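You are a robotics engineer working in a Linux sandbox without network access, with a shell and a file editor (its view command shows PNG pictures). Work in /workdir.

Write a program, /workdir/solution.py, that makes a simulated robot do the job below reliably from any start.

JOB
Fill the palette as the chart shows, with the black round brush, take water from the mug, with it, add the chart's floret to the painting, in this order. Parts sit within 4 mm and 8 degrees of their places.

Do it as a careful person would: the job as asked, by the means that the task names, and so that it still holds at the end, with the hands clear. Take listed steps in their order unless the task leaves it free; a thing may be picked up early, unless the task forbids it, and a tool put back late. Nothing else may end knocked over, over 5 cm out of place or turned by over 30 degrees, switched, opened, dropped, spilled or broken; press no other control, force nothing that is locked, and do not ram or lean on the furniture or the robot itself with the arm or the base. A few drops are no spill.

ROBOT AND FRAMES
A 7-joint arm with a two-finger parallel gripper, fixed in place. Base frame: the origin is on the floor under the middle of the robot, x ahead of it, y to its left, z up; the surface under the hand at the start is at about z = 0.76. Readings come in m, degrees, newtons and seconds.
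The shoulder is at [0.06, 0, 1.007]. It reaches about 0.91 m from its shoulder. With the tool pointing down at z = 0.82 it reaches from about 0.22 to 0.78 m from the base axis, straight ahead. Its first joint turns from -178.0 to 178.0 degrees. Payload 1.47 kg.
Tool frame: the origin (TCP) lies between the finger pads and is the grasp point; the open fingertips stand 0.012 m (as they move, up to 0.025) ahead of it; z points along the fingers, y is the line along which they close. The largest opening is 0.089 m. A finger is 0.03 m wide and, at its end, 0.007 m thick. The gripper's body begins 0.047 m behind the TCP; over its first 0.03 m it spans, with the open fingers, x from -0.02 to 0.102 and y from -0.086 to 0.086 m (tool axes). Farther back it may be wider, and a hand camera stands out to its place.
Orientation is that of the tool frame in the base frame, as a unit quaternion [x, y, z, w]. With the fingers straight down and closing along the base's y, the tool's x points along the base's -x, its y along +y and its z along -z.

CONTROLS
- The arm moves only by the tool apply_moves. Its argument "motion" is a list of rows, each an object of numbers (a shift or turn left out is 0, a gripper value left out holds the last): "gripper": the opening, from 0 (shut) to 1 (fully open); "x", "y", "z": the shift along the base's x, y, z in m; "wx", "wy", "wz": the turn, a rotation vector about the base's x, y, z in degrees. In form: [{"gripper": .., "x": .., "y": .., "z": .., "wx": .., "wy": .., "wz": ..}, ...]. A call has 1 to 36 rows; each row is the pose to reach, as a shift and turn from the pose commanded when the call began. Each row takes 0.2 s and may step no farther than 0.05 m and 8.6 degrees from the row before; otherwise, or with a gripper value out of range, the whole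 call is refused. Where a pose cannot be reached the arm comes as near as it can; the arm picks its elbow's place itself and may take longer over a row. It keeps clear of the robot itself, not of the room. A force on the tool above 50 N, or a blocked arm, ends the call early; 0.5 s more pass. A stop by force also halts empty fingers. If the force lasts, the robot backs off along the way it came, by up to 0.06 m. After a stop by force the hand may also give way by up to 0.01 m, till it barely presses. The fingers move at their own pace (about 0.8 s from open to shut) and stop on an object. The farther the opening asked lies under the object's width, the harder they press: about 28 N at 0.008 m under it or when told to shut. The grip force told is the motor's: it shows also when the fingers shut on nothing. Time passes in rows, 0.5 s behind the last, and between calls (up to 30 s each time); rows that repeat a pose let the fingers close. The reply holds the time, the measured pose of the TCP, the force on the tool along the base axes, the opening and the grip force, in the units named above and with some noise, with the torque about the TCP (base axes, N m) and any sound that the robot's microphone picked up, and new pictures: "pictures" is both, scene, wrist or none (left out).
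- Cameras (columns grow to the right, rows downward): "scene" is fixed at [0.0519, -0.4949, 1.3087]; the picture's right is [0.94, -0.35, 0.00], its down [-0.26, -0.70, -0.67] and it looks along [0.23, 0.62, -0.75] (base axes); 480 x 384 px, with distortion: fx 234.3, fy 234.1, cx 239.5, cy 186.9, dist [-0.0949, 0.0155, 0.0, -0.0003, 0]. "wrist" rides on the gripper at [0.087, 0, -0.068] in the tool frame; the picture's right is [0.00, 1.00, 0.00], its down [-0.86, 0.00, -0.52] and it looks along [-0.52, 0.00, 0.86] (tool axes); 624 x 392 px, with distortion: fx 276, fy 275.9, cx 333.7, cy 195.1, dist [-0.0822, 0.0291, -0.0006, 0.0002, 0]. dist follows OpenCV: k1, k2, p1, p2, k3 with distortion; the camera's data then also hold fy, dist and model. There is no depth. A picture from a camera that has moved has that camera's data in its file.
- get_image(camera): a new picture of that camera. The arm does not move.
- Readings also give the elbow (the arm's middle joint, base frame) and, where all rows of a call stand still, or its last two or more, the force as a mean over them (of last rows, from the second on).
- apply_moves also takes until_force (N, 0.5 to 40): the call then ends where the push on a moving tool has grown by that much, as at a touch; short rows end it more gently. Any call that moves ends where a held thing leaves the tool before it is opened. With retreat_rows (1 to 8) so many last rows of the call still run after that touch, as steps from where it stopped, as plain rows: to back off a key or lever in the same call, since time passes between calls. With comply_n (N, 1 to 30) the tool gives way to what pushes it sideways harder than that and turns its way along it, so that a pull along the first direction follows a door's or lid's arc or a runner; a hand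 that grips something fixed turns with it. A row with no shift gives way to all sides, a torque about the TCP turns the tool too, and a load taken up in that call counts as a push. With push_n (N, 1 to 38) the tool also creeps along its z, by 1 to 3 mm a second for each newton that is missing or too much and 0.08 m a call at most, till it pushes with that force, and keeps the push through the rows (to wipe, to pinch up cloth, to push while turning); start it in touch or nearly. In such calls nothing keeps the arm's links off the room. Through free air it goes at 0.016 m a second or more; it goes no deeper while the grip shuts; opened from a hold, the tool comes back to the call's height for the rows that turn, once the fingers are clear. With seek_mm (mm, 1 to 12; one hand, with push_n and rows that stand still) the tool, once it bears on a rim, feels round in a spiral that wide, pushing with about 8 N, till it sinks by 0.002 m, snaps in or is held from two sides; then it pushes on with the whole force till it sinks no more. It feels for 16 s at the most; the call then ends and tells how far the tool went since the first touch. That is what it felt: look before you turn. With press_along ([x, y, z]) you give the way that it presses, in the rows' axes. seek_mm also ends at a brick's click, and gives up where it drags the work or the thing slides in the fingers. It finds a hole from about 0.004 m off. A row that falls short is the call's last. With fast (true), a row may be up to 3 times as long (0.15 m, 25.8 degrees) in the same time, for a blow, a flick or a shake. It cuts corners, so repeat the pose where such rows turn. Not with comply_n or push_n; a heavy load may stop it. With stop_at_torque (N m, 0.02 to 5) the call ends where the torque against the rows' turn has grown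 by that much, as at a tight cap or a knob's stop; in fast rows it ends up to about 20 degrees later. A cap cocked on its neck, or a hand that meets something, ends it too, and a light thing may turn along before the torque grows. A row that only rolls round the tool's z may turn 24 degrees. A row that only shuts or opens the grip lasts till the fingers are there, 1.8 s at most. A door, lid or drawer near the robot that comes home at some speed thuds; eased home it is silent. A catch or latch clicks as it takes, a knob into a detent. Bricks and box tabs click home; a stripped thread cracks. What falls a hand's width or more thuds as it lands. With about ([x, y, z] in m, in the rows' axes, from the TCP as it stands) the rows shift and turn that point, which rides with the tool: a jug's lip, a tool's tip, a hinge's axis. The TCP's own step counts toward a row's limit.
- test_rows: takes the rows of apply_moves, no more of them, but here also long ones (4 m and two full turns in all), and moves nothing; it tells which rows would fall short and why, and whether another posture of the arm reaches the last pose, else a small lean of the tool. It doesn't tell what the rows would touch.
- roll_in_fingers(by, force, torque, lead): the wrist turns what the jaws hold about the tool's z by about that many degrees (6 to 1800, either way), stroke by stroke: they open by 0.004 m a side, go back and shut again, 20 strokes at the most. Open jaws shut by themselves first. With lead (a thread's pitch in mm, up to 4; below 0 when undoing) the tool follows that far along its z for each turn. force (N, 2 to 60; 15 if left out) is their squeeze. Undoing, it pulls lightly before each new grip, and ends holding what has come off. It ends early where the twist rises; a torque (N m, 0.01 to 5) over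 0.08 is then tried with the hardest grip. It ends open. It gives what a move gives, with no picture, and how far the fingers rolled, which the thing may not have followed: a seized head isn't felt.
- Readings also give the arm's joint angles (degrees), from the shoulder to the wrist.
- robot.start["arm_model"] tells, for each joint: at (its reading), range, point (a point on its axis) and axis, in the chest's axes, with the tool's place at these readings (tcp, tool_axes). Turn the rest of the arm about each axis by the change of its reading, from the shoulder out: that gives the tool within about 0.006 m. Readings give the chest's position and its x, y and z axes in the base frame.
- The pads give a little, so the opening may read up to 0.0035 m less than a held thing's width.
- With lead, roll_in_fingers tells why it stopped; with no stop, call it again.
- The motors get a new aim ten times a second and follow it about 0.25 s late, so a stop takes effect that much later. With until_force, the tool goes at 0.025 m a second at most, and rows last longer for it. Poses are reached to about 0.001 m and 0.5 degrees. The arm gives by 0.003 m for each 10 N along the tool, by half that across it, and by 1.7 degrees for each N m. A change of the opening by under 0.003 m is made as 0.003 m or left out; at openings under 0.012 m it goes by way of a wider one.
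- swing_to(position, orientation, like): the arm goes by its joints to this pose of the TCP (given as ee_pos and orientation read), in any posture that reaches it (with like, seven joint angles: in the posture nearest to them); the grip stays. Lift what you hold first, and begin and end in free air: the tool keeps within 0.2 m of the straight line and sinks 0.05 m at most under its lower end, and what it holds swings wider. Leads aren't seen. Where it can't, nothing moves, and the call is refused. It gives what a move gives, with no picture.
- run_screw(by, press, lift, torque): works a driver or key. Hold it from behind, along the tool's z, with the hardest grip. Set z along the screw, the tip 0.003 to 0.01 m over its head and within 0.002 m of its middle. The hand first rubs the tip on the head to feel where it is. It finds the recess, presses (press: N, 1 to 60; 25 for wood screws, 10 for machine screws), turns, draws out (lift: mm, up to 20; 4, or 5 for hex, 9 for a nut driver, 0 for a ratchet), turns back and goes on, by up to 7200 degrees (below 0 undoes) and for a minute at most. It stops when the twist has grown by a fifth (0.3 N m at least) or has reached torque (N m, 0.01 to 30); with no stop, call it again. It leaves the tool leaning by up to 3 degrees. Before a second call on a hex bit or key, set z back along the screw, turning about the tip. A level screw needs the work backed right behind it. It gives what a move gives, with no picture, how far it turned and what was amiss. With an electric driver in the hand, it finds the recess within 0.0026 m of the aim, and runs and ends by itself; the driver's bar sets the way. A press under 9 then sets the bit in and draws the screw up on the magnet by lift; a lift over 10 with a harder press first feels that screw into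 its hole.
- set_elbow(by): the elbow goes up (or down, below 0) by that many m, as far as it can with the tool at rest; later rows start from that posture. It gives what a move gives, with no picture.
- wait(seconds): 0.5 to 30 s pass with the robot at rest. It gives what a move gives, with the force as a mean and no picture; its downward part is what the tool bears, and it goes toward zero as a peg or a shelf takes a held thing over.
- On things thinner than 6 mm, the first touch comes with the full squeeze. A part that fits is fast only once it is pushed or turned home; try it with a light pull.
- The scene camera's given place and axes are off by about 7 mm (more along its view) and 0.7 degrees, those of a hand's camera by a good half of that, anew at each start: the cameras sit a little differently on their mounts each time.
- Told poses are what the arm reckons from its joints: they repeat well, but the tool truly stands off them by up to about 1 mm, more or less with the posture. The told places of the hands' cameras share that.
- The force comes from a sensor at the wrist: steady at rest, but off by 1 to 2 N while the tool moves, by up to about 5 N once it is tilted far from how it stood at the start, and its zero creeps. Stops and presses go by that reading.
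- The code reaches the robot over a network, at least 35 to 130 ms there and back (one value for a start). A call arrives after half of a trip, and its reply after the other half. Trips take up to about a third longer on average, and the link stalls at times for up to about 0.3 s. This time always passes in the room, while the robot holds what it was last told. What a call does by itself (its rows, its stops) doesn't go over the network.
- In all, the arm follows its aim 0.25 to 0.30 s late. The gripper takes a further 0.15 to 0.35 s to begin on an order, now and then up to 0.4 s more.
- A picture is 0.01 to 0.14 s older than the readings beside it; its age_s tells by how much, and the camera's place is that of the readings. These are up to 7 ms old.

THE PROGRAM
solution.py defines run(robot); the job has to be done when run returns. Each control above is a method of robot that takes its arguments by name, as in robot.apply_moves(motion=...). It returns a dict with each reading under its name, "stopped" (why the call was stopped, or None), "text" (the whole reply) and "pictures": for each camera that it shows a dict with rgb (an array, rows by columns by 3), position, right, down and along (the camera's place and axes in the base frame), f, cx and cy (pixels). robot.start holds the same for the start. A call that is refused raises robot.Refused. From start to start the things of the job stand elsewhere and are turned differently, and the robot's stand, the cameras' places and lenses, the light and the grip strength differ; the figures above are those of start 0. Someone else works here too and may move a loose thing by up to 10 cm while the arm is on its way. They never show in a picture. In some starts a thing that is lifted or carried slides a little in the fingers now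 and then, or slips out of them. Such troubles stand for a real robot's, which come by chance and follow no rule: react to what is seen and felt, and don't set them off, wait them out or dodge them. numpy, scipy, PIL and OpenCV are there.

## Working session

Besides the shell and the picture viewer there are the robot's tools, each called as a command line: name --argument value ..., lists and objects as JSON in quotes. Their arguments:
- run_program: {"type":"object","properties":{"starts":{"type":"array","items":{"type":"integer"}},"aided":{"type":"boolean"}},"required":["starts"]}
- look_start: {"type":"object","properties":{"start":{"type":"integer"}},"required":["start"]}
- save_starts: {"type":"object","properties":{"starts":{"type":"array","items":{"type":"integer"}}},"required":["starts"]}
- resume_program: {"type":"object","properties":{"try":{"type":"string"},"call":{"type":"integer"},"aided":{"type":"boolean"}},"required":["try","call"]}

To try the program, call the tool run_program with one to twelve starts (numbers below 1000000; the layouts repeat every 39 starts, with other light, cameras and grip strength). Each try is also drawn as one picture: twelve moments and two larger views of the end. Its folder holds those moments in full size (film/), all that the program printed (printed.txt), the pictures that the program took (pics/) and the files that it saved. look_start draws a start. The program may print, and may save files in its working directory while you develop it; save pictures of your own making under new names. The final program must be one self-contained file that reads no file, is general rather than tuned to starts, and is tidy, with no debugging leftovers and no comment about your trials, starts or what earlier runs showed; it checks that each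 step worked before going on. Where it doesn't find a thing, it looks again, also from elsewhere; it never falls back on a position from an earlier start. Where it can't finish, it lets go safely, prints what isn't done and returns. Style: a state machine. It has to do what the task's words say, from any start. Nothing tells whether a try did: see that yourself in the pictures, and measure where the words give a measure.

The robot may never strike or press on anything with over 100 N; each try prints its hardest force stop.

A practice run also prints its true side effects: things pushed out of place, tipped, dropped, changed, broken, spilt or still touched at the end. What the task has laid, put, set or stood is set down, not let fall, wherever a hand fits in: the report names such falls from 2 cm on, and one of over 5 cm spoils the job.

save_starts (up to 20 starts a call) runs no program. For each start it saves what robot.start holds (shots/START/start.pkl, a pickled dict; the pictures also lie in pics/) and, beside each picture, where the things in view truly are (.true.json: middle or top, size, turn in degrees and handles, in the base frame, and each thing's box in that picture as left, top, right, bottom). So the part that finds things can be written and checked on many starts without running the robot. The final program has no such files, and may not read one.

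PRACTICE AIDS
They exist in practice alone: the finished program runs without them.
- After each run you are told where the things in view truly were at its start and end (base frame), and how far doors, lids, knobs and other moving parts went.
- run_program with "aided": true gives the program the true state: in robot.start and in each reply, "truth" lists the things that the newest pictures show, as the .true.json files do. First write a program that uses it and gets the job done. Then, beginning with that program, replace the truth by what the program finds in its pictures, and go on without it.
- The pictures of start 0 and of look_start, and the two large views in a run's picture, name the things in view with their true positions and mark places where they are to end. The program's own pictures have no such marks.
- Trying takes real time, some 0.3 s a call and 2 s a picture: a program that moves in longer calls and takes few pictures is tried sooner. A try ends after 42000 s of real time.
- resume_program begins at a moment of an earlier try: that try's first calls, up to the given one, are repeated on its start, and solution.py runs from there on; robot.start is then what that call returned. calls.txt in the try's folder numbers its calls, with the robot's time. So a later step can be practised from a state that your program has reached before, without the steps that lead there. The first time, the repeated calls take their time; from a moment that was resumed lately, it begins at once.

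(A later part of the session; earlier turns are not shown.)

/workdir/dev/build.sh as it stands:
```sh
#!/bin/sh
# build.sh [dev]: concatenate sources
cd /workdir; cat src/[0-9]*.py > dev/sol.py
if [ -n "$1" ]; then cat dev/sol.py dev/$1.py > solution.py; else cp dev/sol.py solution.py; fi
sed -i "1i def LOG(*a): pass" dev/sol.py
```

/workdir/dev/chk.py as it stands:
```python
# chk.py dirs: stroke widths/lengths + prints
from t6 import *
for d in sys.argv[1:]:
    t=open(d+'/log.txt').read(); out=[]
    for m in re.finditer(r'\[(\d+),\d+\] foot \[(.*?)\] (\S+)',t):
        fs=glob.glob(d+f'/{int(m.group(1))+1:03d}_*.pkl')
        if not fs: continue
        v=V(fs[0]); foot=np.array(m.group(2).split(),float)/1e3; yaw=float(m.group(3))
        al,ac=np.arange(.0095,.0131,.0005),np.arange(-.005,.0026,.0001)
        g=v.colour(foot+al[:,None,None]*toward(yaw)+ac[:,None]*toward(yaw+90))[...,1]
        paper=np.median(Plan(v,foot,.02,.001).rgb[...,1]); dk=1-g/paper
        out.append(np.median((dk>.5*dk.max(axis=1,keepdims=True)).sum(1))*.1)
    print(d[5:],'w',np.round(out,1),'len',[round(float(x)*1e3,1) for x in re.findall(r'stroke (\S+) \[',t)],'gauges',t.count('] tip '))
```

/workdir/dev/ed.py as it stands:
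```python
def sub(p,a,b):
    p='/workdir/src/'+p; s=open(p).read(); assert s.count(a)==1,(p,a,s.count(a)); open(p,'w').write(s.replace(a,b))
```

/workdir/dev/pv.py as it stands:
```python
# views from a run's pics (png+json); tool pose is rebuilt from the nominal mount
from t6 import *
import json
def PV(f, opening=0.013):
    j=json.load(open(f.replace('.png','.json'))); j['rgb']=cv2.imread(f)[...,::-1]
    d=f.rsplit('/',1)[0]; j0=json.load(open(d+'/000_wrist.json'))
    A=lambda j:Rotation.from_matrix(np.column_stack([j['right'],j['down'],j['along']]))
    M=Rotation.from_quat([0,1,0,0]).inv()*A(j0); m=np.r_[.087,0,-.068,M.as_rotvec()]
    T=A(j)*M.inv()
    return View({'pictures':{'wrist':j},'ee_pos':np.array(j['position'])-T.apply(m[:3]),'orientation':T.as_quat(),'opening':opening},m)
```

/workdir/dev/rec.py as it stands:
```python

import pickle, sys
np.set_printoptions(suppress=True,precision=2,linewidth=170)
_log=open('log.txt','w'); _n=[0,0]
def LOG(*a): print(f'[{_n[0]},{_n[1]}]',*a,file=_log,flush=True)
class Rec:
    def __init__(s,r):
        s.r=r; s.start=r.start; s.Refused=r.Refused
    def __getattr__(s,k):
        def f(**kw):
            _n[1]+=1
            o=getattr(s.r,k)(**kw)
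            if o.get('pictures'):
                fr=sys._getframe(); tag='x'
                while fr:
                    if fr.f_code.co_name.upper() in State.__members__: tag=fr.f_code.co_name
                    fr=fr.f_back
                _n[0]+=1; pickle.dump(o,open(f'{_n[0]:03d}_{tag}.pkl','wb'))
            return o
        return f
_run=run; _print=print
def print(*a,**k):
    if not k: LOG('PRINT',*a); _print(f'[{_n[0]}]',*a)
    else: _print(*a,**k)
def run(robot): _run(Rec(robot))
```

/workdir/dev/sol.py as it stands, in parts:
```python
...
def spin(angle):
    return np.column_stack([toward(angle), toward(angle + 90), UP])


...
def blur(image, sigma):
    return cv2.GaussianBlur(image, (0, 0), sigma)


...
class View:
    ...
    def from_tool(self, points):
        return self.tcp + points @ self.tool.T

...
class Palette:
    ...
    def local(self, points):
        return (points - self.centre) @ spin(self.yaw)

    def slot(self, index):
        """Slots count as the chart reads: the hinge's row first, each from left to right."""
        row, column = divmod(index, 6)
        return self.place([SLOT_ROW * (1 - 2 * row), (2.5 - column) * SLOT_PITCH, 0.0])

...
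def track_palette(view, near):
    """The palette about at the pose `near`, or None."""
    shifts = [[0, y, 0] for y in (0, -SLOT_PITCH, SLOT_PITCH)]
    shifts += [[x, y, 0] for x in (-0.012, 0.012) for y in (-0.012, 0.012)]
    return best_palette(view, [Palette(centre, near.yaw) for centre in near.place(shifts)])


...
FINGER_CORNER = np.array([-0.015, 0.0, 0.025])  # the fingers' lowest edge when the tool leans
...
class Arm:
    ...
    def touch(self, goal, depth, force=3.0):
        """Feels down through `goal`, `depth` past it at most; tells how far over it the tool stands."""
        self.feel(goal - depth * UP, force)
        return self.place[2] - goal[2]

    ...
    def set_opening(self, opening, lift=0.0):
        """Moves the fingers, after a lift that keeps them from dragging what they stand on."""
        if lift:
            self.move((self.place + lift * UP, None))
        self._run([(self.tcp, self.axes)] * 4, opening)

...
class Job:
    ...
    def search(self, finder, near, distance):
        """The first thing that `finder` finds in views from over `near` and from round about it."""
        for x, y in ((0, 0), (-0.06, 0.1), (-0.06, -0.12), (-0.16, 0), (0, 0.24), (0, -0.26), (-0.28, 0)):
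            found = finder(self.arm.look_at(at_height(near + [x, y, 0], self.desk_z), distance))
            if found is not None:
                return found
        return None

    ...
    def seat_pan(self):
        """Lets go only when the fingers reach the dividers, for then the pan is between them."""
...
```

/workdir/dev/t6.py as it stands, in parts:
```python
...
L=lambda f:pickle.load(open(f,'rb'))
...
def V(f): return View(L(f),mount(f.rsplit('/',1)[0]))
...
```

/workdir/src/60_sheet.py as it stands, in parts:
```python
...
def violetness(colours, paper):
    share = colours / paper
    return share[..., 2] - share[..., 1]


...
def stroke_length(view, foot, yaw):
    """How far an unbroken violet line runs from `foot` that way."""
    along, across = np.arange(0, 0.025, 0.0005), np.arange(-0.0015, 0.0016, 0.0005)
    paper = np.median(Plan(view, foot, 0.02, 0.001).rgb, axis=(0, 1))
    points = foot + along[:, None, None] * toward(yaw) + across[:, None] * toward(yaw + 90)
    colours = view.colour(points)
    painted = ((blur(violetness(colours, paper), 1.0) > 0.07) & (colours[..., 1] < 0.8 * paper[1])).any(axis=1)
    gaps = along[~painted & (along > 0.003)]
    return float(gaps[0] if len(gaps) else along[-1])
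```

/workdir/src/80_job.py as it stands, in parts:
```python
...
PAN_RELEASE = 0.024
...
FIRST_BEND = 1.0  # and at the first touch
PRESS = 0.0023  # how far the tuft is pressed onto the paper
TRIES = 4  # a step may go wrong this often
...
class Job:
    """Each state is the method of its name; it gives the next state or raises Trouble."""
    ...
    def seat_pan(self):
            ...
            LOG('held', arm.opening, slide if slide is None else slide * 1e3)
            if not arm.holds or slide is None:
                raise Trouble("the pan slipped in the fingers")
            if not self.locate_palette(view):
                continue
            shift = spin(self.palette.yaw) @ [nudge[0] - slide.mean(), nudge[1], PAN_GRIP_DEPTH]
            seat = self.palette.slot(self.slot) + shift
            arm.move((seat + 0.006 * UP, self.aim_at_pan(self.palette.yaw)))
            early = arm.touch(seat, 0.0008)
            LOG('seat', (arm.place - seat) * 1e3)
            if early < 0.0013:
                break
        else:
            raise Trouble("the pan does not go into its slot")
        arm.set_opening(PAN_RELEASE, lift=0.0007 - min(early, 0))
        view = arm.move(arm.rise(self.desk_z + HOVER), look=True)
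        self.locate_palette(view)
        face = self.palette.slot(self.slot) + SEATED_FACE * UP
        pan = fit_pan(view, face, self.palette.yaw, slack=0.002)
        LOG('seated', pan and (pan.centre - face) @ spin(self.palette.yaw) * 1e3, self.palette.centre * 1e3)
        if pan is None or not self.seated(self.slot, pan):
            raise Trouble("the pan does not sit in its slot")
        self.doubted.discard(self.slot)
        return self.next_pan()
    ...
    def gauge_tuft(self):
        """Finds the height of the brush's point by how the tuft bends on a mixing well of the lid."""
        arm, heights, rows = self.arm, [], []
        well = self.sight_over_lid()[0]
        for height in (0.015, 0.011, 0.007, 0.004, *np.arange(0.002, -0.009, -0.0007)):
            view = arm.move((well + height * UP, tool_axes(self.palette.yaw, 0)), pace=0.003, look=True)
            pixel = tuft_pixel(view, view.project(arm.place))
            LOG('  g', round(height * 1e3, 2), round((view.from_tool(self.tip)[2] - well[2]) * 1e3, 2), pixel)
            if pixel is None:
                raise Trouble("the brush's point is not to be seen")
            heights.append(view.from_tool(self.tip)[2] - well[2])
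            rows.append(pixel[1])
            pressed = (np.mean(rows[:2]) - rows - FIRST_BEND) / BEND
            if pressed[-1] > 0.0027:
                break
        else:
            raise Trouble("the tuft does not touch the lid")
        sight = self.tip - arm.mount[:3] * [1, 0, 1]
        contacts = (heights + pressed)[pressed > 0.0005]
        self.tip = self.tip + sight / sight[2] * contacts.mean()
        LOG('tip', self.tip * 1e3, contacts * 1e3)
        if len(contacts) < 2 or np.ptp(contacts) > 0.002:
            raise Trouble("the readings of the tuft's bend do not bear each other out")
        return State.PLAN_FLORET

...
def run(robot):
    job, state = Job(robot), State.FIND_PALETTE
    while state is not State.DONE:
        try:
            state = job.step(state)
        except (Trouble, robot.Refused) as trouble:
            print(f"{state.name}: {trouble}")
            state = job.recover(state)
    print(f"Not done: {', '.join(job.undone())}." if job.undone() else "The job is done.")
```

```bash
cd /workdir; python3 dev/chk.py runs/026_*; python3 dev/fl2.py runs/026_* >/dev/null; grep "] tip" runs/026_*/log.txt | cut -c10-140; grep -h "seat\|held\|fing" runs/026_start40/log.txt | cut -c1-110
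```

```text
026_start40 w [3.  3.5 3.2 3.3] len [15.5, 16.0, 16.0, 15.0] gauges 1
026_start41 w [2.4 2.4 2.2 3.2] len [14.5, 15.0, 15.0, 16.0] gauges 1
026_start42 w [3.5 3.2 3.4 3.6] len [16.5, 16.0, 15.5, 16.0] gauges 1
026_start43 w [2.6 3.4 2.6 2.9] len [16.5, 16.5, 15.5, 16.5] gauges 1
026_start44 w [3.7 3.4 3.1 3.4] len [16.0, 16.5, 16.0, 17.0] gauges 1
026_start45 w [3.4 2.4 3.2 2.4] len [15.5, 15.5, 16.0, 14.0] gauges 1
026_start51 w [3.5 3.1 2.9 2.6] len [16.5, 16.0, 17.0, 16.0] gauges 1
026_start77 w [3.  2.8 3.1 3.2] len [15.0, 14.5, 16.0, 15.0] gauges 1
start40/log.txt:[71,208] tip [ 73.88   0.   129.86] [ 0.19  0.14  0.12 -0.21]
start41/log.txt:[79,227] tip [ 73.92   0.   130.21] [0.51 0.5  0.42 0.23]
start42/log.txt:[82,250] tip [ 73.36   0.   129.44] [-0.53 -0.48 -0.45 -0.66 -1.45]
start43/log.txt:[71,205] tip [ 73.43   0.   129.46] [-0.71 -0.5  -0.62]
start44/log.txt:[79,238] tip [ 74.52   0.   129.81] [ 0.56  0.89  0.41 -0.17]
start45/log.txt:[73,213] tip [ 74.36   0.   128.9 ] [-0.42 -0.39 -0.23 -0.37 -0.68 -1.19]
start51/log.txt:[82,242] tip [ 73.26   0.   129.18] [-1.11 -1.13 -1.07 -1.23]
start77/log.txt:[71,202] tip [ 73.54   0.   130.42] [ 0.49  0.42  0.26 -0.27]
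[5,22] fing 0.2911119499243798 dz 0.3868365242455374
[11,35] held 0.0189 [ 1.03 -0.82]
[11,37] seat [0.51 0.04 0.28]
[12,40] seated [ 0.05 -0.63  0.  ] [574.62   2.73 765.39]
[14,49] held 0.0189 [-0.17 -1.54]
[14,51] seat [ 0.05 -0.11 -0.58]
[15,54] seated [ 0.32 -1.26  0.  ] [574.95   5.25 765.48]
[17,63] held 0.0189 [-0.72 -1.67]
[17,65] seat [ 0.23 -0.1   0.  ]
[18,68] seated [ 0.99 -0.16  0.  ] [574.8    6.11 765.48]
[20,74] held 0.0192 [ 0.47 -0.51]
[20,76] seat [ 0.01 -0.01 -0.6 ]
[21,79] seated [ 0.64 -0.12  0.  ] [574.71   6.86 765.48]
[23,85] held 0.0189 [ 0.84 -0.12]
[23,87] seat [ 0.08 -0.18 -0.65]
[24,90] seated [-0.78  0.47  0.  ] [575.41   9.31 765.53]
[26,96] held 0.0189 [ 0.72 -0.26]
[26,98] seat [ 0.03 -0.03 -0.64]
[27,101] seated [0.09 0.13 0.  ] [574.9    8.59 765.57]
[29,107] held 0.0189 [ 0.75 -0.15]
[29,109] seat [ 0.08  0.04 -0.58]
[30,112] seated [-0.12 -0.49  0.  ] [575.17   9.59 765.58]
[32,118] held 0.0192 [1.32 0.59]
[32,120] seat [ 0.08 -0.03 -0.62]
[33,123] seated [ 0.2  -0.05  0.  ] [574.43   9.93 765.58]
[35,129] held 0.0189 [ 0.01 -0.75]
[35,131] seat [ 0.04 -0.03 -0.6 ]
[36,134] seated [0.23 0.09 0.  ] [574.38   9.61 765.58]
[38,140] held 0.0189 [ 0.76 -0.35]
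[38,142] seat [ 0.04  0.1  -0.64]
[39,145] seated [-0.09  0.03  0.  ] [574.08   9.07 765.58]
[41,151] held 0.0189 [-0.25 -1.  ]
[41,153] seat [ 0.09 -0.11 -0.64]
[42,156] seated [ 0.55 -1.04  0.  ] [573.92   9.38 765.58]
[44,162] held 0.0189 [0.86 0.32]
[44,164] seat [ 0.22 -0.02  0.19]
[45,167] seated [-0.13  0.07  0.  ] [574.18   9.51 765.58]
```

View /workdir/v/a.png

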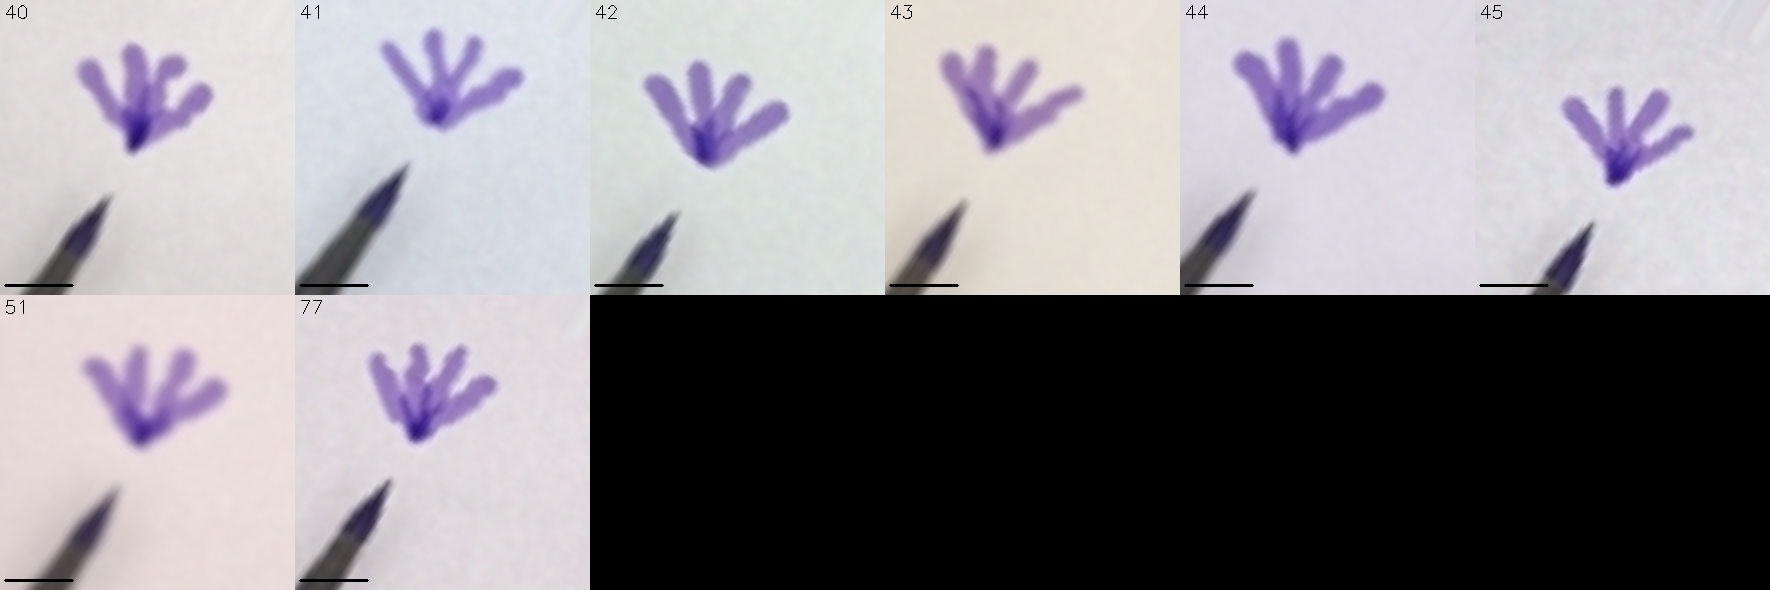

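```bash
cd /workdir; cat dev/creep.py; cat > dev/t25.py <<'EOF'
from t6 import *
for d in sys.argv[1:]:
    t=open(d+'/log.txt').read(); m=re.search(r'cal \[.*?\] \[(.*?)\] (\S+)',t); p=Palette(np.array(m.group(1).split(),float)/1e3,float(m.group(2))); p0=p
    for k,f in enumerate(sorted(glob.glob(d+'/*seat_pan.pkl'))):
        v=V(f); r=L(f); p=track_palette(v,p); c=v.from_tool(FINGER_CORNER)
        print(f[-16:-13],np.round(p0.local(p.centre)*1e3,1),round(p.yaw,2),'finger-slot',np.round((c-p.slot(min(k//2,11)))@spin(p.yaw)*1e3,1),r['opening'],r['joint angles'])
EOF
python3 dev/t25.py runs/026_start40
```

```text
from t6 import *
for d in sys.argv[1:]:
    t=open(d+'/log.txt').read(); A=lambda s:np.array(s.split(),float)
    c0=A(re.search(r'cal \[.*?\] \[(.*?)\]',t).group(1))
    S=re.findall(r'seated \[(.*?)\] \[(.*?)\]',t)
    c=np.array([c0]+[A(b) for a,b in S]); D=np.diff(c,axis=0)@spin(-11)
    f=lambda v:' '.join(f'{x:4.1f}' for x in v)
    print(d); print(' dx  ',f(D[:,0])); print(' dy  ',f(D[:,1])); print(' panx',f([A(a)[0] for a,b in S])); print(' slid',f([A(a).mean() for a in re.findall(r'held \S+ \[(.*?)\]',t)])); print(' sx  ',f([A(a)[0] for a in re.findall(r'seat \[(.*?)\]',t)])); print(' sz  ',f([A(a)[2] for a in re.findall(r'seat \[(.*?)\]',t)]))
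011 [0.3 0.1 0.6] -10.95 finger-slot [-8.6  0.3  8.9] 0.0189 [-21.6, 26.2, 31.7, 121.7, -52.0, 24.4, 62.1]
012 [0.3 0.2 0.4] -10.81 finger-slot [-8.2 -0.1 32.1] 0.024 [-23.6, 23.2, 34.4, 122.1, -47.0, 26.2, 57.9]
014 [0.1 0.3 0.4] -10.91 finger-slot [-8.7 -0.3  9.6] 0.0189 [-22.7, 23.0, 27.6, 125.6, -47.5, 19.9, 55.1]
015 [0.2 2.8 0.8] -11.12 finger-slot [-7.3 -2.3 32.6] 0.024 [-25.0, 20.1, 30.7, 125.8, -42.0, 22.2, 50.5]
017 [-0.1  2.9  0.6] -11.05 finger-slot [-8.7 -0.7  9.3] 0.0189 [-22.0, 20.5, 22.3, 128.7, -42.4, 16.2, 48.0]
018 [-0.1  3.6  0.7] -11.06 finger-slot [-6.5 -0.9 32.7] 0.024 [-24.5, 17.5, 25.7, 128.7, -36.7, 18.9, 43.2]
020 [-0.3  3.9  0.5] -11.13 finger-slot [-7.9 -0.   8.8] 0.0192 [-27.9, 19.8, 23.5, 130.6, -39.6, 14.4, 41.0]
021 [-0.4  4.3  0.7] -11.15 finger-slot [-8.2  0.1 32.7] 0.024 [-31.1, 16.3, 27.8, 131.1, -33.4, 17.1, 35.9]
023 [-0.1  4.1  0.8] -11.13 finger-slot [-7.5  0.3  9.3] 0.0189 [-27.4, 18.2, 18.7, 132.8, -32.5, 11.4, 31.4]
024 [-0.1  6.8  0.8] -11.41 finger-slot [-8.1 -2.5 32.6] 0.024 [-30.8, 14.7, 23.1, 133.3, -26.9, 14.4, 26.7]
026 [-0.2  7.   0.6] -11.3 finger-slot [-8.1  0.1  9.4] 0.0189 [-33.9, 18.0, 21.1, 133.7, -27.7, 10.7, 23.0]
027 [-0.5  6.   0.8] -11.24 finger-slot [-8.2  1.  32.5] 0.024 [-39.0, 14.8, 27.1, 133.9, -23.8, 14.1, 19.8]
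029 [0.2 6.1 0.6] -11.36 finger-slot [-8.2  0.4  9.3] 0.0189 [-4.0, 18.2, 15.0, 130.0, -42.2, 17.7, 59.6]
030 [-0.4  7.1  0.5] -11.49 finger-slot [-8.5 -0.8 33. ] 0.024 [-6.1, 14.7, 17.9, 130.5, -36.6, 20.4, 54.6]
032 [-0.3  6.9  0.3] -11.44 finger-slot [-7.4  0.6  9. ] 0.0192 [-4.7, 16.0, 10.9, 133.8, -40.3, 14.2, 54.8]
033 [-1.2  7.3  0.4] -11.29 finger-slot [-8.5  0.1 33.2] 0.024 [-7.8, 12.1, 15.1, 134.5, -32.8, 17.2, 47.9]
035 [-1.2  7.2  0.4] -11.35 finger-slot [-8.6  0.   8.9] 0.0189 [-3.8, 13.7, 5.3, 137.8, -32.3, 10.3, 43.6]
036 [-1.2  6.9  0.5] -11.33 finger-slot [-7.9  0.4 33.1] 0.024 [-6.3, 9.9, 8.9, 138.1, -26.5, 13.8, 38.4]
038 [-0.9  7.2  0.4] -11.33 finger-slot [-8.3 -0.5  9.4] 0.0189 [-10.3, 12.4, 7.2, 140.1, -28.7, 8.9, 35.1]
039 [-1.4  6.3  0.6] -11.19 finger-slot [-7.9  0.9 33.3] 0.024 [-12.9, 8.6, 10.9, 140.2, -22.6, 12.6, 30.2]
041 [-1.1  6.3  0.6] -11.2 finger-slot [-8.6 -0.6  9.3] 0.0189 [-19.0, 11.7, 10.9, 141.9, -25.1, 7.3, 26.7]
042 [-1.6  6.6  0.4] -11.23 finger-slot [-7.1 -0.3 33.2] 0.024 [-23.7, 7.9, 16.8, 142.2, -17.3, 10.6, 20.2]
044 [-1.4  6.5  0.4] -11.22 finger-slot [-8.   0.2  8.9] 0.0189 [-14.6, 11.0, 3.8, 143.8, -7.8, 4.8, 7.9]
045 [-1.4  6.8  0.4] -11.19 finger-slot [-8.6  0.2 33.2] 0.024 [-15.5, 6.9, 5.3, 143.2, -5.7, 10.2, 6.3]
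```

```bash
cd /workdir && cat > dev/e1.py <<'EOF'
from ed import sub
sub('80_job.py', "PRESS = 0.0023", "PRESS = 0.0025")
sub('80_job.py', "if pressed[-1] > 0.0027:", "if pressed[-1] > 0.0024:")
sub('80_job.py', "contacts.mean()", "np.median(contacts)")
sub('60_sheet.py', '''    painted = ((blur(violetness(colours, paper), 1.0) > 0.07) & (colours[..., 1] < 0.8 * paper[1])).any(axis=1)
    gaps = along[~painted & (along > 0.003)]
''', '''    painted = (blur(violetness(colours, paper), 1.0) > 0.07) & (colours[..., 1] < 0.8 * paper[1])
    gaps = along[~painted.any(axis=1) & (along > 0.003)]
''')
sub('80_job.py', '''            early = arm.touch(seat, 0.0008)
''', '''            LOG('MARK', 1e3 * (seat - arm.axes @ arm.point))
            early = arm.touch(seat, 0.0008)
''')
EOF
python3 dev/e1.py; python3 - <<'EOF'
s=open('/workdir/dev/rec.py').read()
if 'calls.log' not in s:
    s=s.replace("            if o.get('pictures'):","            print(_n[1],np.array(o['ee_pos'])*1e3,o['contact_force'],o['opening'],bool(o['stopped']),file=_cl,flush=True)\n            if o.get('pictures'):").replace("_n=[0,0]","_n=[0,0]; _cl=open('calls.log','w')")
    open('/workdir/dev/rec.py','w').write(s)
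EOF
sh dev/build.sh rec
```

```text
(no output)
```

run_program --starts '[40,6005,79]'

```text
start 40: the program ran to its end; ended at 488 s after 232 calls; force stops 0; side effects: none; picture: runs/027_start40/film.png
truly, at the start (base frame, m): lemon yellow paint pan middle [0.579, 0.175, 0.764], turned -90.0 degrees; yellow ochre paint pan middle [0.558, -0.224, 0.764], turned -112.0 degrees; orange paint pan middle [0.5, -0.247, 0.764], turned -119.0 degrees; scarlet paint pan middle [0.641, 0.211, 0.764], turned -95.0 degrees; rose paint pan middle [0.552, -0.165, 0.764], turned -89.0 degrees; violet paint pan middle [0.631, 0.171, 0.764], turned -89.0 degrees; ultramarine paint pan middle [0.619, -0.24, 0.764], turned -105.0 degrees; turquoise paint pan middle [0.478, 0.232, 0.764], turned -74.0 degrees; sap green paint pan middle [0.607, -0.16, 0.764], turned -92.0 degrees; burnt sienna paint pan middle [0.483, 0.181, 0.764], turned -95.0 degrees; blue grey paint pan middle [0.558, 0.218, 0.764], turned -99.0 degrees; lamp black paint pan middle [0.483, -0.163, 0.764], turned -84.0 degrees; black round brush middle [0.755, -0.056, 0.774], turned -57.0 degrees; marbled mug middle [0.765, -0.218, 0.812], turned -98.0 degrees; begun flower painting middle [0.799, -0.003, 0.769], its own corners [[0.728, 0.075, 0.769], [0.701, -0.041, 0.769], [0.871, -0.081, 0.769], [0.898, 0.035, 0.769]], 100% lying open; folding palette middle [0.574, 0.003, 0.766], turned -101.0 degrees
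truly, at the end (base frame, m): lemon yellow paint pan middle [0.613, 0.093, 0.766], turned -101.0 degrees; yellow ochre paint pan middle [0.606, 0.055, 0.766], turned -101.0 degrees; orange paint pan middle [0.598, 0.018, 0.766], turned -100.0 degrees; scarlet paint pan middle [0.592, -0.02, 0.766], turned -101.0 degrees; rose paint pan middle [0.584, -0.057, 0.766], turned -100.0 degrees; violet paint pan middle [0.578, -0.096, 0.766], turned -101.0 degrees; ultramarine paint pan middle [0.575, 0.1, 0.766], turned -101.0 degrees; turquoise paint pan middle [0.567, 0.063, 0.766], turned -101.0 degrees; sap green paint pan middle [0.56, 0.025, 0.766], turned -101.0 degrees; burnt sienna paint pan middle [0.553, -0.012, 0.766], turned -101.0 degrees; blue grey paint pan middle [0.546, -0.05, 0.766], turned -100.0 degrees; lamp black paint pan middle [0.54, -0.089, 0.766], turned -100.0 degrees; black round brush middle [0.756, -0.057, 0.774], turned -57.0 degrees; marbled mug middle [0.765, -0.218, 0.812], turned -98.0 degrees; begun flower painting middle [0.8, -0.003, 0.769], its own corners [[0.728, 0.075, 0.769], [0.701, -0.041, 0.769], [0.872, -0.08, 0.769], [0.898, 0.036, 0.769]], 100% lying open; folding palette middle [0.575, 0.003, 0.766], turned -101.0 degrees
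truly, parts that move: palette lid turns from 0 (shut) to 180 (open) degrees: 180 at the start, 180 to 180 on the way, 180 at the end; pad cover turns from 0 (shut) to 184 (open) degrees: -0 at the start, -0 to -0 on the way, -0 at the end; brush tuft turns from 0 (shut) to 75 (open) degrees: 0 at the start, 0 to 0 on the way, 0 at the end
[85] The job is done.

start 6005: the program ran to its end; ended at 471 s after 237 calls; force stops 0; side effects: none; picture: runs/027_start6005/film.png
truly, at the start (base frame, m): lemon yellow paint pan middle [0.569, 0.161, 0.764], turned -87.0 degrees; yellow ochre paint pan middle [0.551, -0.217, 0.764], turned -90.0 degrees; orange paint pan middle [0.48, -0.227, 0.764], turned -88.0 degrees; scarlet paint pan middle [0.629, 0.222, 0.764], turned -95.0 degrees; rose paint pan middle [0.564, -0.172, 0.764], turned -97.0 degrees; violet paint pan middle [0.643, 0.171, 0.764], turned -99.0 degrees; ultramarine paint pan middle [0.637, -0.25, 0.764], turned -104.0 degrees; turquoise paint pan middle [0.493, 0.233, 0.764], turned -116.0 degrees; sap green paint pan middle [0.633, -0.167, 0.764], turned -93.0 degrees; burnt sienna paint pan middle [0.476, 0.186, 0.764], turned -78.0 degrees; blue grey paint pan middle [0.543, 0.213, 0.764], turned -85.0 degrees; lamp black paint pan middle [0.486, -0.171, 0.764], turned -95.0 degrees; black round brush middle [0.755, -0.056, 0.774], turned -57.0 degrees; marbled mug middle [0.777, -0.24, 0.812], turned -99.0 degrees; begun flower painting middle [0.799, -0.003, 0.769], its own corners [[0.728, 0.075, 0.769], [0.701, -0.041, 0.769], [0.871, -0.081, 0.769], [0.898, 0.035, 0.769]], 100% lying open; eraser middle [0.58, 0.27, 0.766], turned -20.0 degrees
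truly, at the end (base frame, m): lemon yellow paint pan middle [0.611, 0.099, 0.766], turned -101.0 degrees; yellow ochre paint pan middle [0.604, 0.061, 0.766], turned -101.0 degrees; orange paint pan middle [0.596, 0.024, 0.766], turned -101.0 degrees; scarlet paint pan middle [0.589, -0.014, 0.766], turned -101.0 degrees; rose paint pan middle [0.582, -0.052, 0.766], turned -101.0 degrees; violet paint pan middle [0.574, -0.09, 0.766], turned -100.0 degrees; ultramarine paint pan middle [0.573, 0.105, 0.766], turned -101.0 degrees; turquoise paint pan middle [0.566, 0.069, 0.766], turned -101.0 degrees; sap green paint pan middle [0.559, 0.032, 0.766], turned -100.0 degrees; burnt sienna paint pan middle [0.552, -0.007, 0.766], turned -101.0 degrees; blue grey paint pan middle [0.542, -0.045, 0.766], turned -102.0 degrees; lamp black paint pan middle [0.536, -0.082, 0.766], turned -101.0 degrees; black round brush middle [0.756, -0.055, 0.774], turned -59.0 degrees; marbled mug middle [0.777, -0.24, 0.812], turned -99.0 degrees; begun flower painting middle [0.799, -0.003, 0.769], its own corners [[0.728, 0.075, 0.769], [0.701, -0.041, 0.769], [0.871, -0.08, 0.769], [0.898, 0.035, 0.769]], 100% lying open; folding palette middle [0.574, 0.008, 0.766], turned -101.0 degrees
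truly, parts that move: palette lid turns from 0 (shut) to 180 (open) degrees: 180 at the start, 180 to 180 on the way, 180 at the end; pad cover turns from 0 (shut) to 184 (open) degrees: -0 at the start, -0 to -0 on the way, -0 at the end; brush tuft turns from 0 (shut) to 75 (open) degrees: 0 at the start, 0 to 0 on the way, 0 at the end
[87] The job is done.

start 79: the program ran to its end; ended at 465 s after 228 calls; force stops 0; side effects: none; picture: runs/027_start79/film.png
truly, at the start (base frame, m): lemon yellow paint pan middle [0.579, 0.175, 0.764], turned -90.0 degrees; yellow ochre paint pan middle [0.558, -0.224, 0.764], turned -112.0 degrees; orange paint pan middle [0.5, -0.247, 0.764], turned -119.0 degrees; scarlet paint pan middle [0.641, 0.211, 0.764], turned -95.0 degrees; rose paint pan middle [0.552, -0.165, 0.764], turned -89.0 degrees; violet paint pan middle [0.631, 0.171, 0.764], turned -89.0 degrees; ultramarine paint pan middle [0.619, -0.24, 0.764], turned -105.0 degrees; turquoise paint pan middle [0.478, 0.232, 0.764], turned -74.0 degrees; sap green paint pan middle [0.607, -0.16, 0.764], turned -92.0 degrees; burnt sienna paint pan middle [0.483, 0.181, 0.764], turned -95.0 degrees; blue grey paint pan middle [0.558, 0.218, 0.764], turned -99.0 degrees; lamp black paint pan middle [0.483, -0.163, 0.764], turned -84.0 degrees; black round brush middle [0.755, -0.056, 0.774], turned -57.0 degrees; marbled mug middle [0.765, -0.218, 0.812], turned -98.0 degrees; begun flower painting middle [0.799, -0.003, 0.769], its own corners [[0.728, 0.075, 0.769], [0.701, -0.041, 0.769], [0.871, -0.081, 0.769], [0.898, 0.035, 0.769]], 100% lying open; eraser middle [0.58, 0.27, 0.766], turned -20.0 degrees
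truly, at the end (base frame, m): lemon yellow paint pan middle [0.611, 0.093, 0.766], turned -101.0 degrees; yellow ochre paint pan middle [0.604, 0.054, 0.766], turned -101.0 degrees; orange paint pan middle [0.597, 0.016, 0.766], turned -101.0 degrees; scarlet paint pan middle [0.59, -0.022, 0.766], turned -101.0 degrees; rose paint pan middle [0.583, -0.059, 0.766], turned -101.0 degrees; violet paint pan middle [0.575, -0.098, 0.766], turned -101.0 degrees; ultramarine paint pan middle [0.573, 0.099, 0.766], turned -101.0 degrees; turquoise paint pan middle [0.566, 0.061, 0.766], turned -101.0 degrees; sap green paint pan middle [0.559, 0.023, 0.766], turned -102.0 degrees; burnt sienna paint pan middle [0.552, -0.015, 0.766], turned -101.0 degrees; blue grey paint pan middle [0.544, -0.053, 0.766], turned -101.0 degrees; lamp black paint pan middle [0.537, -0.09, 0.766], turned -101.0 degrees; black round brush middle [0.755, -0.057, 0.774], turned -57.0 degrees; marbled mug middle [0.765, -0.218, 0.812], turned -98.0 degrees; begun flower painting middle [0.799, -0.003, 0.769], its own corners [[0.728, 0.075, 0.769], [0.701, -0.041, 0.769], [0.871, -0.081, 0.769], [0.898, 0.035, 0.769]], 100% lying open; folding palette middle [0.574, 0.001, 0.766], turned -101.0 degrees
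truly, parts that move: palette lid turns from 0 (shut) to 180 (open) degrees: 180 at the start, 180 to 180 on the way, 180 at the end; pad cover turns from 0 (shut) to 184 (open) degrees: -0 at the start, -0 to -0 on the way, -0 at the end; brush tuft turns from 0 (shut) to 75 (open) degrees: 0 at the start, 0 to 0 on the way, 0 at the end
[84] The job is done.
```

```bash
cd /workdir; python3 dev/chk.py runs/027_*; cat > dev/t26.py <<'EOF'
from t6 import *
A=lambda s:np.array(s.replace(',',' ').split(),float)
for d in sys.argv[1:]:
    t=open(d+'/log.txt').read(); m=re.search(r'cal \[.*?\] \[(.*?)\] (\S+)',t); p=Palette(A(m.group(1))/1e3,float(m.group(2)))
    C={int(a):(A(b),A(c),e) for a,b,c,e in re.findall(r'(\d+) \[(.*?)\] \[(.*?)\] \S+ (\w)',open(d+'/calls.log').read())}
    print(d)
    for pic,n,s in re.findall(r'\[(\d+),(\d+)\] MARK \[(.*?)\]',t):
        n=int(n); s=A(s); fs=[glob.glob(d+f'/{int(pic)+k:03d}_*.pkl')[0] for k in (0,1)]
        a=track_palette(V(fs[0]),p); p=track_palette(V(fs[1]),a)
        print(' moved %4.1f %4.1f'%tuple(a.local(p.centre)[:2]*1e3),C[n+1][2],' | '.join('y%4.1f z%4.1f Fy%4.1f Fz%4.1f'%(*((C[n+k][0]-s)@spin(p.yaw))[1:],*((C[n+k][1]-C[n][1])@spin(p.yaw))[1:]) for k in (1,2,3)))
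EOF
python3 dev/t26.py runs/027_*
```

```text
027_start40 w [3.8 3.4 3.2 3.8] len [15.5, 16.5, 15.0, 15.0] gauges 1
027_start6005 w [3.5 3.1 3.6 2.8] len [15.5, 15.0, 16.0, 15.5] gauges 1
027_start79 w [3.2 2.6 3.2 3.1] len [15.0, 15.5, 15.5, 15.0] gauges 1
runs/027_start40
 moved -0.4  0.4 F y-0.3 z 0.0 Fy 0.1 Fz 1.2 | y 0.1 z 0.1 Fy-0.1 Fz 0.8 | y 0.1 z 0.6 Fy 0.1 Fz 0.4
 moved -0.3  0.1 T y 0.1 z 0.0 Fy-0.0 Fz 0.5 | y 0.1 z 1.1 Fy 0.1 Fz-0.3 | y 0.1 z 1.1 Fy 0.1 Fz 0.0
 moved  0.1  0.2 F y 0.0 z 0.2 Fy 0.2 Fz 2.3 | y 0.0 z 0.2 Fy 0.1 Fz 0.6 | y-0.1 z 0.2 Fy 0.1 Fz-0.2
 moved  0.1 -0.2 F y 0.1 z 0.1 Fy 0.2 Fz 2.2 | y 0.1 z 0.1 Fy-0.2 Fz 0.6 | y 0.1 z 0.1 Fy 0.1 Fz-0.1
 moved -0.1  0.4 T y-0.3 z 0.1 Fy 0.1 Fz 0.5 | y-0.2 z 1.0 Fy 0.1 Fz 0.1 | y-0.2 z 1.1 Fy 0.2 Fz 0.0
 moved  0.2  0.1 T y-0.2 z 0.1 Fy 0.1 Fz 0.4 | y-0.3 z 1.1 Fy 0.4 Fz 0.1 | y-0.3 z 1.2 Fy 0.2 Fz 0.1
 moved -0.1  0.3 F y-0.0 z 0.2 Fy-0.4 Fz 1.7 | y-0.1 z 0.2 Fy-0.1 Fz 0.9 | y-0.1 z 0.2 Fy-0.1 Fz 0.2
 moved  0.9 -0.6 F y-0.0 z 0.1 Fy 0.3 Fz 1.3 | y-0.2 z 0.6 Fy-0.4 Fz 0.1 | y-0.2 z 0.5 Fy-0.2 Fz 0.2
 moved  0.4  0.3 F y 0.2 z 0.1 Fy-0.2 Fz 2.6 | y 0.2 z 0.1 Fy 0.1 Fz 0.9 | y 0.1 z 1.0 Fy 0.0 Fz 0.3
 moved -0.0  0.1 F y 0.1 z 0.0 Fy 0.3 Fz 1.1 | y 0.2 z 1.0 Fy 0.2 Fz 0.0 | y 0.2 z 1.1 Fy 0.1 Fz 0.1
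 moved  0.3  0.2 T y-0.5 z 0.1 Fy-0.1 Fz 0.4 | y 0.1 z 1.0 Fy-0.0 Fz 0.1 | y-0.2 z 0.5 Fy 0.0 Fz 0.2
 moved -0.1 -0.2 T y 0.1 z 0.1 Fy 0.2 Fz 0.4 | y 0.1 z 1.0 Fy 0.3 Fz 0.1 | y-0.2 z 1.0 Fy 0.0 Fz 0.1
runs/027_start6005
 moved -0.2  1.5 F y 0.4 z 0.2 Fy-0.2 Fz 2.3 | y 0.4 z 0.2 Fy 0.0 Fz 0.8 | y 0.4 z 0.2 Fy-0.1 Fz 0.1
 moved -0.2  0.1 F y-0.3 z 0.2 Fy-0.0 Fz 1.8 | y-0.3 z-0.1 Fy-0.2 Fz 0.7 | y-0.2 z 1.0 Fy 0.1 Fz 0.2
 moved  0.1 -0.1 F y-0.1 z 0.0 Fy 0.2 Fz 0.5 | y 0.1 z 0.9 Fy-0.0 Fz-0.1 | y 0.2 z 0.9 Fy-0.1 Fz 0.1
 moved -0.1  0.2 F y 0.2 z-0.1 Fy 0.1 Fz 1.3 | y-0.0 z 0.4 Fy-0.3 Fz-0.3 | y-0.0 z 0.4 Fy-0.3 Fz-0.3
 moved  0.0 -0.0 F y-0.0 z 0.1 Fy-0.3 Fz 1.0 | y 0.0 z 0.1 Fy-0.2 Fz 0.5 | y 0.2 z 1.1 Fy-0.1 Fz-0.2
 moved  0.5  0.2 T y 0.5 z 0.2 Fy-0.1 Fz 0.4 | y 0.6 z 0.9 Fy 0.0 Fz-0.1 | y 0.6 z 0.9 Fy 0.0 Fz 0.0
 moved -0.7  2.9 F y-0.5 z 0.1 Fy-0.3 Fz 2.6 | y-0.4 z 0.1 Fy-0.2 Fz 0.3 | y-0.5 z 0.1 Fy 0.1 Fz 0.2
 moved -0.2 -0.3 F y 0.3 z 0.2 Fy 0.0 Fz 1.3 | y 0.3 z 0.2 Fy-0.1 Fz 0.7 | y 0.3 z 0.2 Fy 0.0 Fz 0.2
 moved  0.1  0.2 F y 0.6 z 0.2 Fy 0.2 Fz 0.7 | y 0.7 z 1.2 Fy 0.3 Fz 0.2 | y 0.7 z 1.3 Fy 0.4 Fz 0.2
 moved -0.1  0.0 T y-0.0 z 0.2 Fy 0.2 Fz 0.3 | y-0.0 z 1.3 Fy 0.2 Fz 0.1 | y-0.1 z 1.4 Fy 0.0 Fz 0.2
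 moved  0.2  0.5 T y 0.3 z 0.3 Fy 0.1 Fz 0.2 | y 0.3 z 1.0 Fy-0.0 Fz-0.2 | y 0.3 z 1.0 Fy 0.1 Fz-0.2
 moved -0.4  0.3 F y 0.2 z 0.4 Fy-0.1 Fz 1.6 | y 0.2 z 0.4 Fy-0.3 Fz 0.5 | y 0.3 z 0.4 Fy-0.3 Fz 0.0
runs/027_start79
 moved  0.0 -0.2 F y-0.1 z 0.2 Fy-0.5 Fz 2.0 | y-0.3 z 0.2 Fy-0.3 Fz 0.4 | y-0.2 z 0.2 Fy-0.2 Fz 0.0
 moved  0.2 -0.1 T y-0.2 z 0.2 Fy 0.0 Fz 0.3 | y-0.2 z 1.1 Fy-0.1 Fz-0.1 | y-0.2 z 1.1 Fy-0.2 Fz-0.1
 moved -0.1 -0.1 F y-0.1 z 0.0 Fy 0.0 Fz 2.6 | y-0.1 z 0.1 Fy-0.1 Fz 0.7 | y-0.1 z 0.1 Fy-0.1 Fz 0.2
 moved  0.1  0.2 F y 0.5 z 0.0 Fy 0.1 Fz 1.7 | y-0.3 z 0.7 Fy 0.2 Fz-0.2 | y-0.4 z 0.7 Fy 0.3 Fz-0.1
 moved -0.0  0.1 F y 0.4 z-0.1 Fy 0.0 Fz 0.6 | y 0.1 z 1.1 Fy 0.1 Fz-0.1 | y 0.1 z 1.1 Fy-0.0 Fz 0.0
 moved -0.1 -1.0 F y 0.2 z 0.0 Fy 0.2 Fz 0.2 | y-0.2 z 1.1 Fy 0.2 Fz 0.0 | y-0.2 z 1.1 Fy 0.2 Fz 0.1
 moved  0.2 -0.1 T y 0.1 z 0.1 Fy-0.2 Fz 0.5 | y-0.0 z 1.0 Fy-0.2 Fz-0.1 | y-0.0 z 1.0 Fy-0.1 Fz 0.0
 moved  0.2  0.0 F y 0.2 z 0.0 Fy 0.2 Fz 1.8 | y 0.2 z 0.0 Fy 0.2 Fz 0.7 | y 0.2 z 0.0 Fy 0.2 Fz 0.2
 moved  0.1 -0.3 T y-0.1 z 0.1 Fy 0.1 Fz 0.1 | y-0.1 z 1.0 Fy 0.1 Fz 0.0 | y-0.1 z 1.0 Fy 0.0 Fz 0.1
 moved -0.3  0.5 F y-0.8 z 0.0 Fy-0.0 Fz 1.0 | y-0.5 z 1.0 Fy-0.1 Fz-0.1 | y-0.5 z 1.0 Fy-0.1 Fz-0.1
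 moved -0.1 -0.4 F y 0.3 z 0.2 Fy 0.1 Fz 1.0 | y-0.1 z 0.1 Fy 0.3 Fz 0.3 | y-0.0 z 1.3 Fy 0.1 Fz 0.0
 moved -0.6 -1.4 F y-0.2 z 0.3 Fy 0.2 Fz 1.4 | y-0.2 z 0.3 Fy 0.2 Fz 0.7 | y-0.2 z 0.3 Fy 0.0 Fz 0.3
```

```bash
cd /workdir && cat > dev/e1.py <<'EOF'
from ed import sub
sub('80_job.py', '''        arm.set_opening(PAN_RELEASE, lift=0.0007 - min(early, 0))
''', '''        pressing = not arm.reply["stopped"]  # after a stop the hand has already given way
        arm.set_opening(PAN_RELEASE, lift=0.0007 + 0.001 * pressing)
''')
sub('80_job.py', "except (Trouble, robot.Refused) as trouble:", "except (Trouble, robot.Refused, ValueError) as trouble:")
EOF
python3 dev/e1.py; cp dev/rec.py dev/drop.py; cat >> dev/drop.py <<'EOF'
# practice only: open the fingers once at the n-th carry of the brush
_carry=Job.carry_tuft; _k=[0]
def carry(self,goal,axes):
    _k[0]+=1
    if _k[0]=={-1:1,0:1,1:3,2:13,3:5}[round(self.palette.centre[1]/.05)]:
        print('TEST DROP',_k[0]); self.arm.set_opening(.02); self.arm.set_opening(0.)
    return _carry(self,goal,axes)
Job.carry_tuft=carry
EOF
sh dev/build.sh drop
```

```text
(no output)
```

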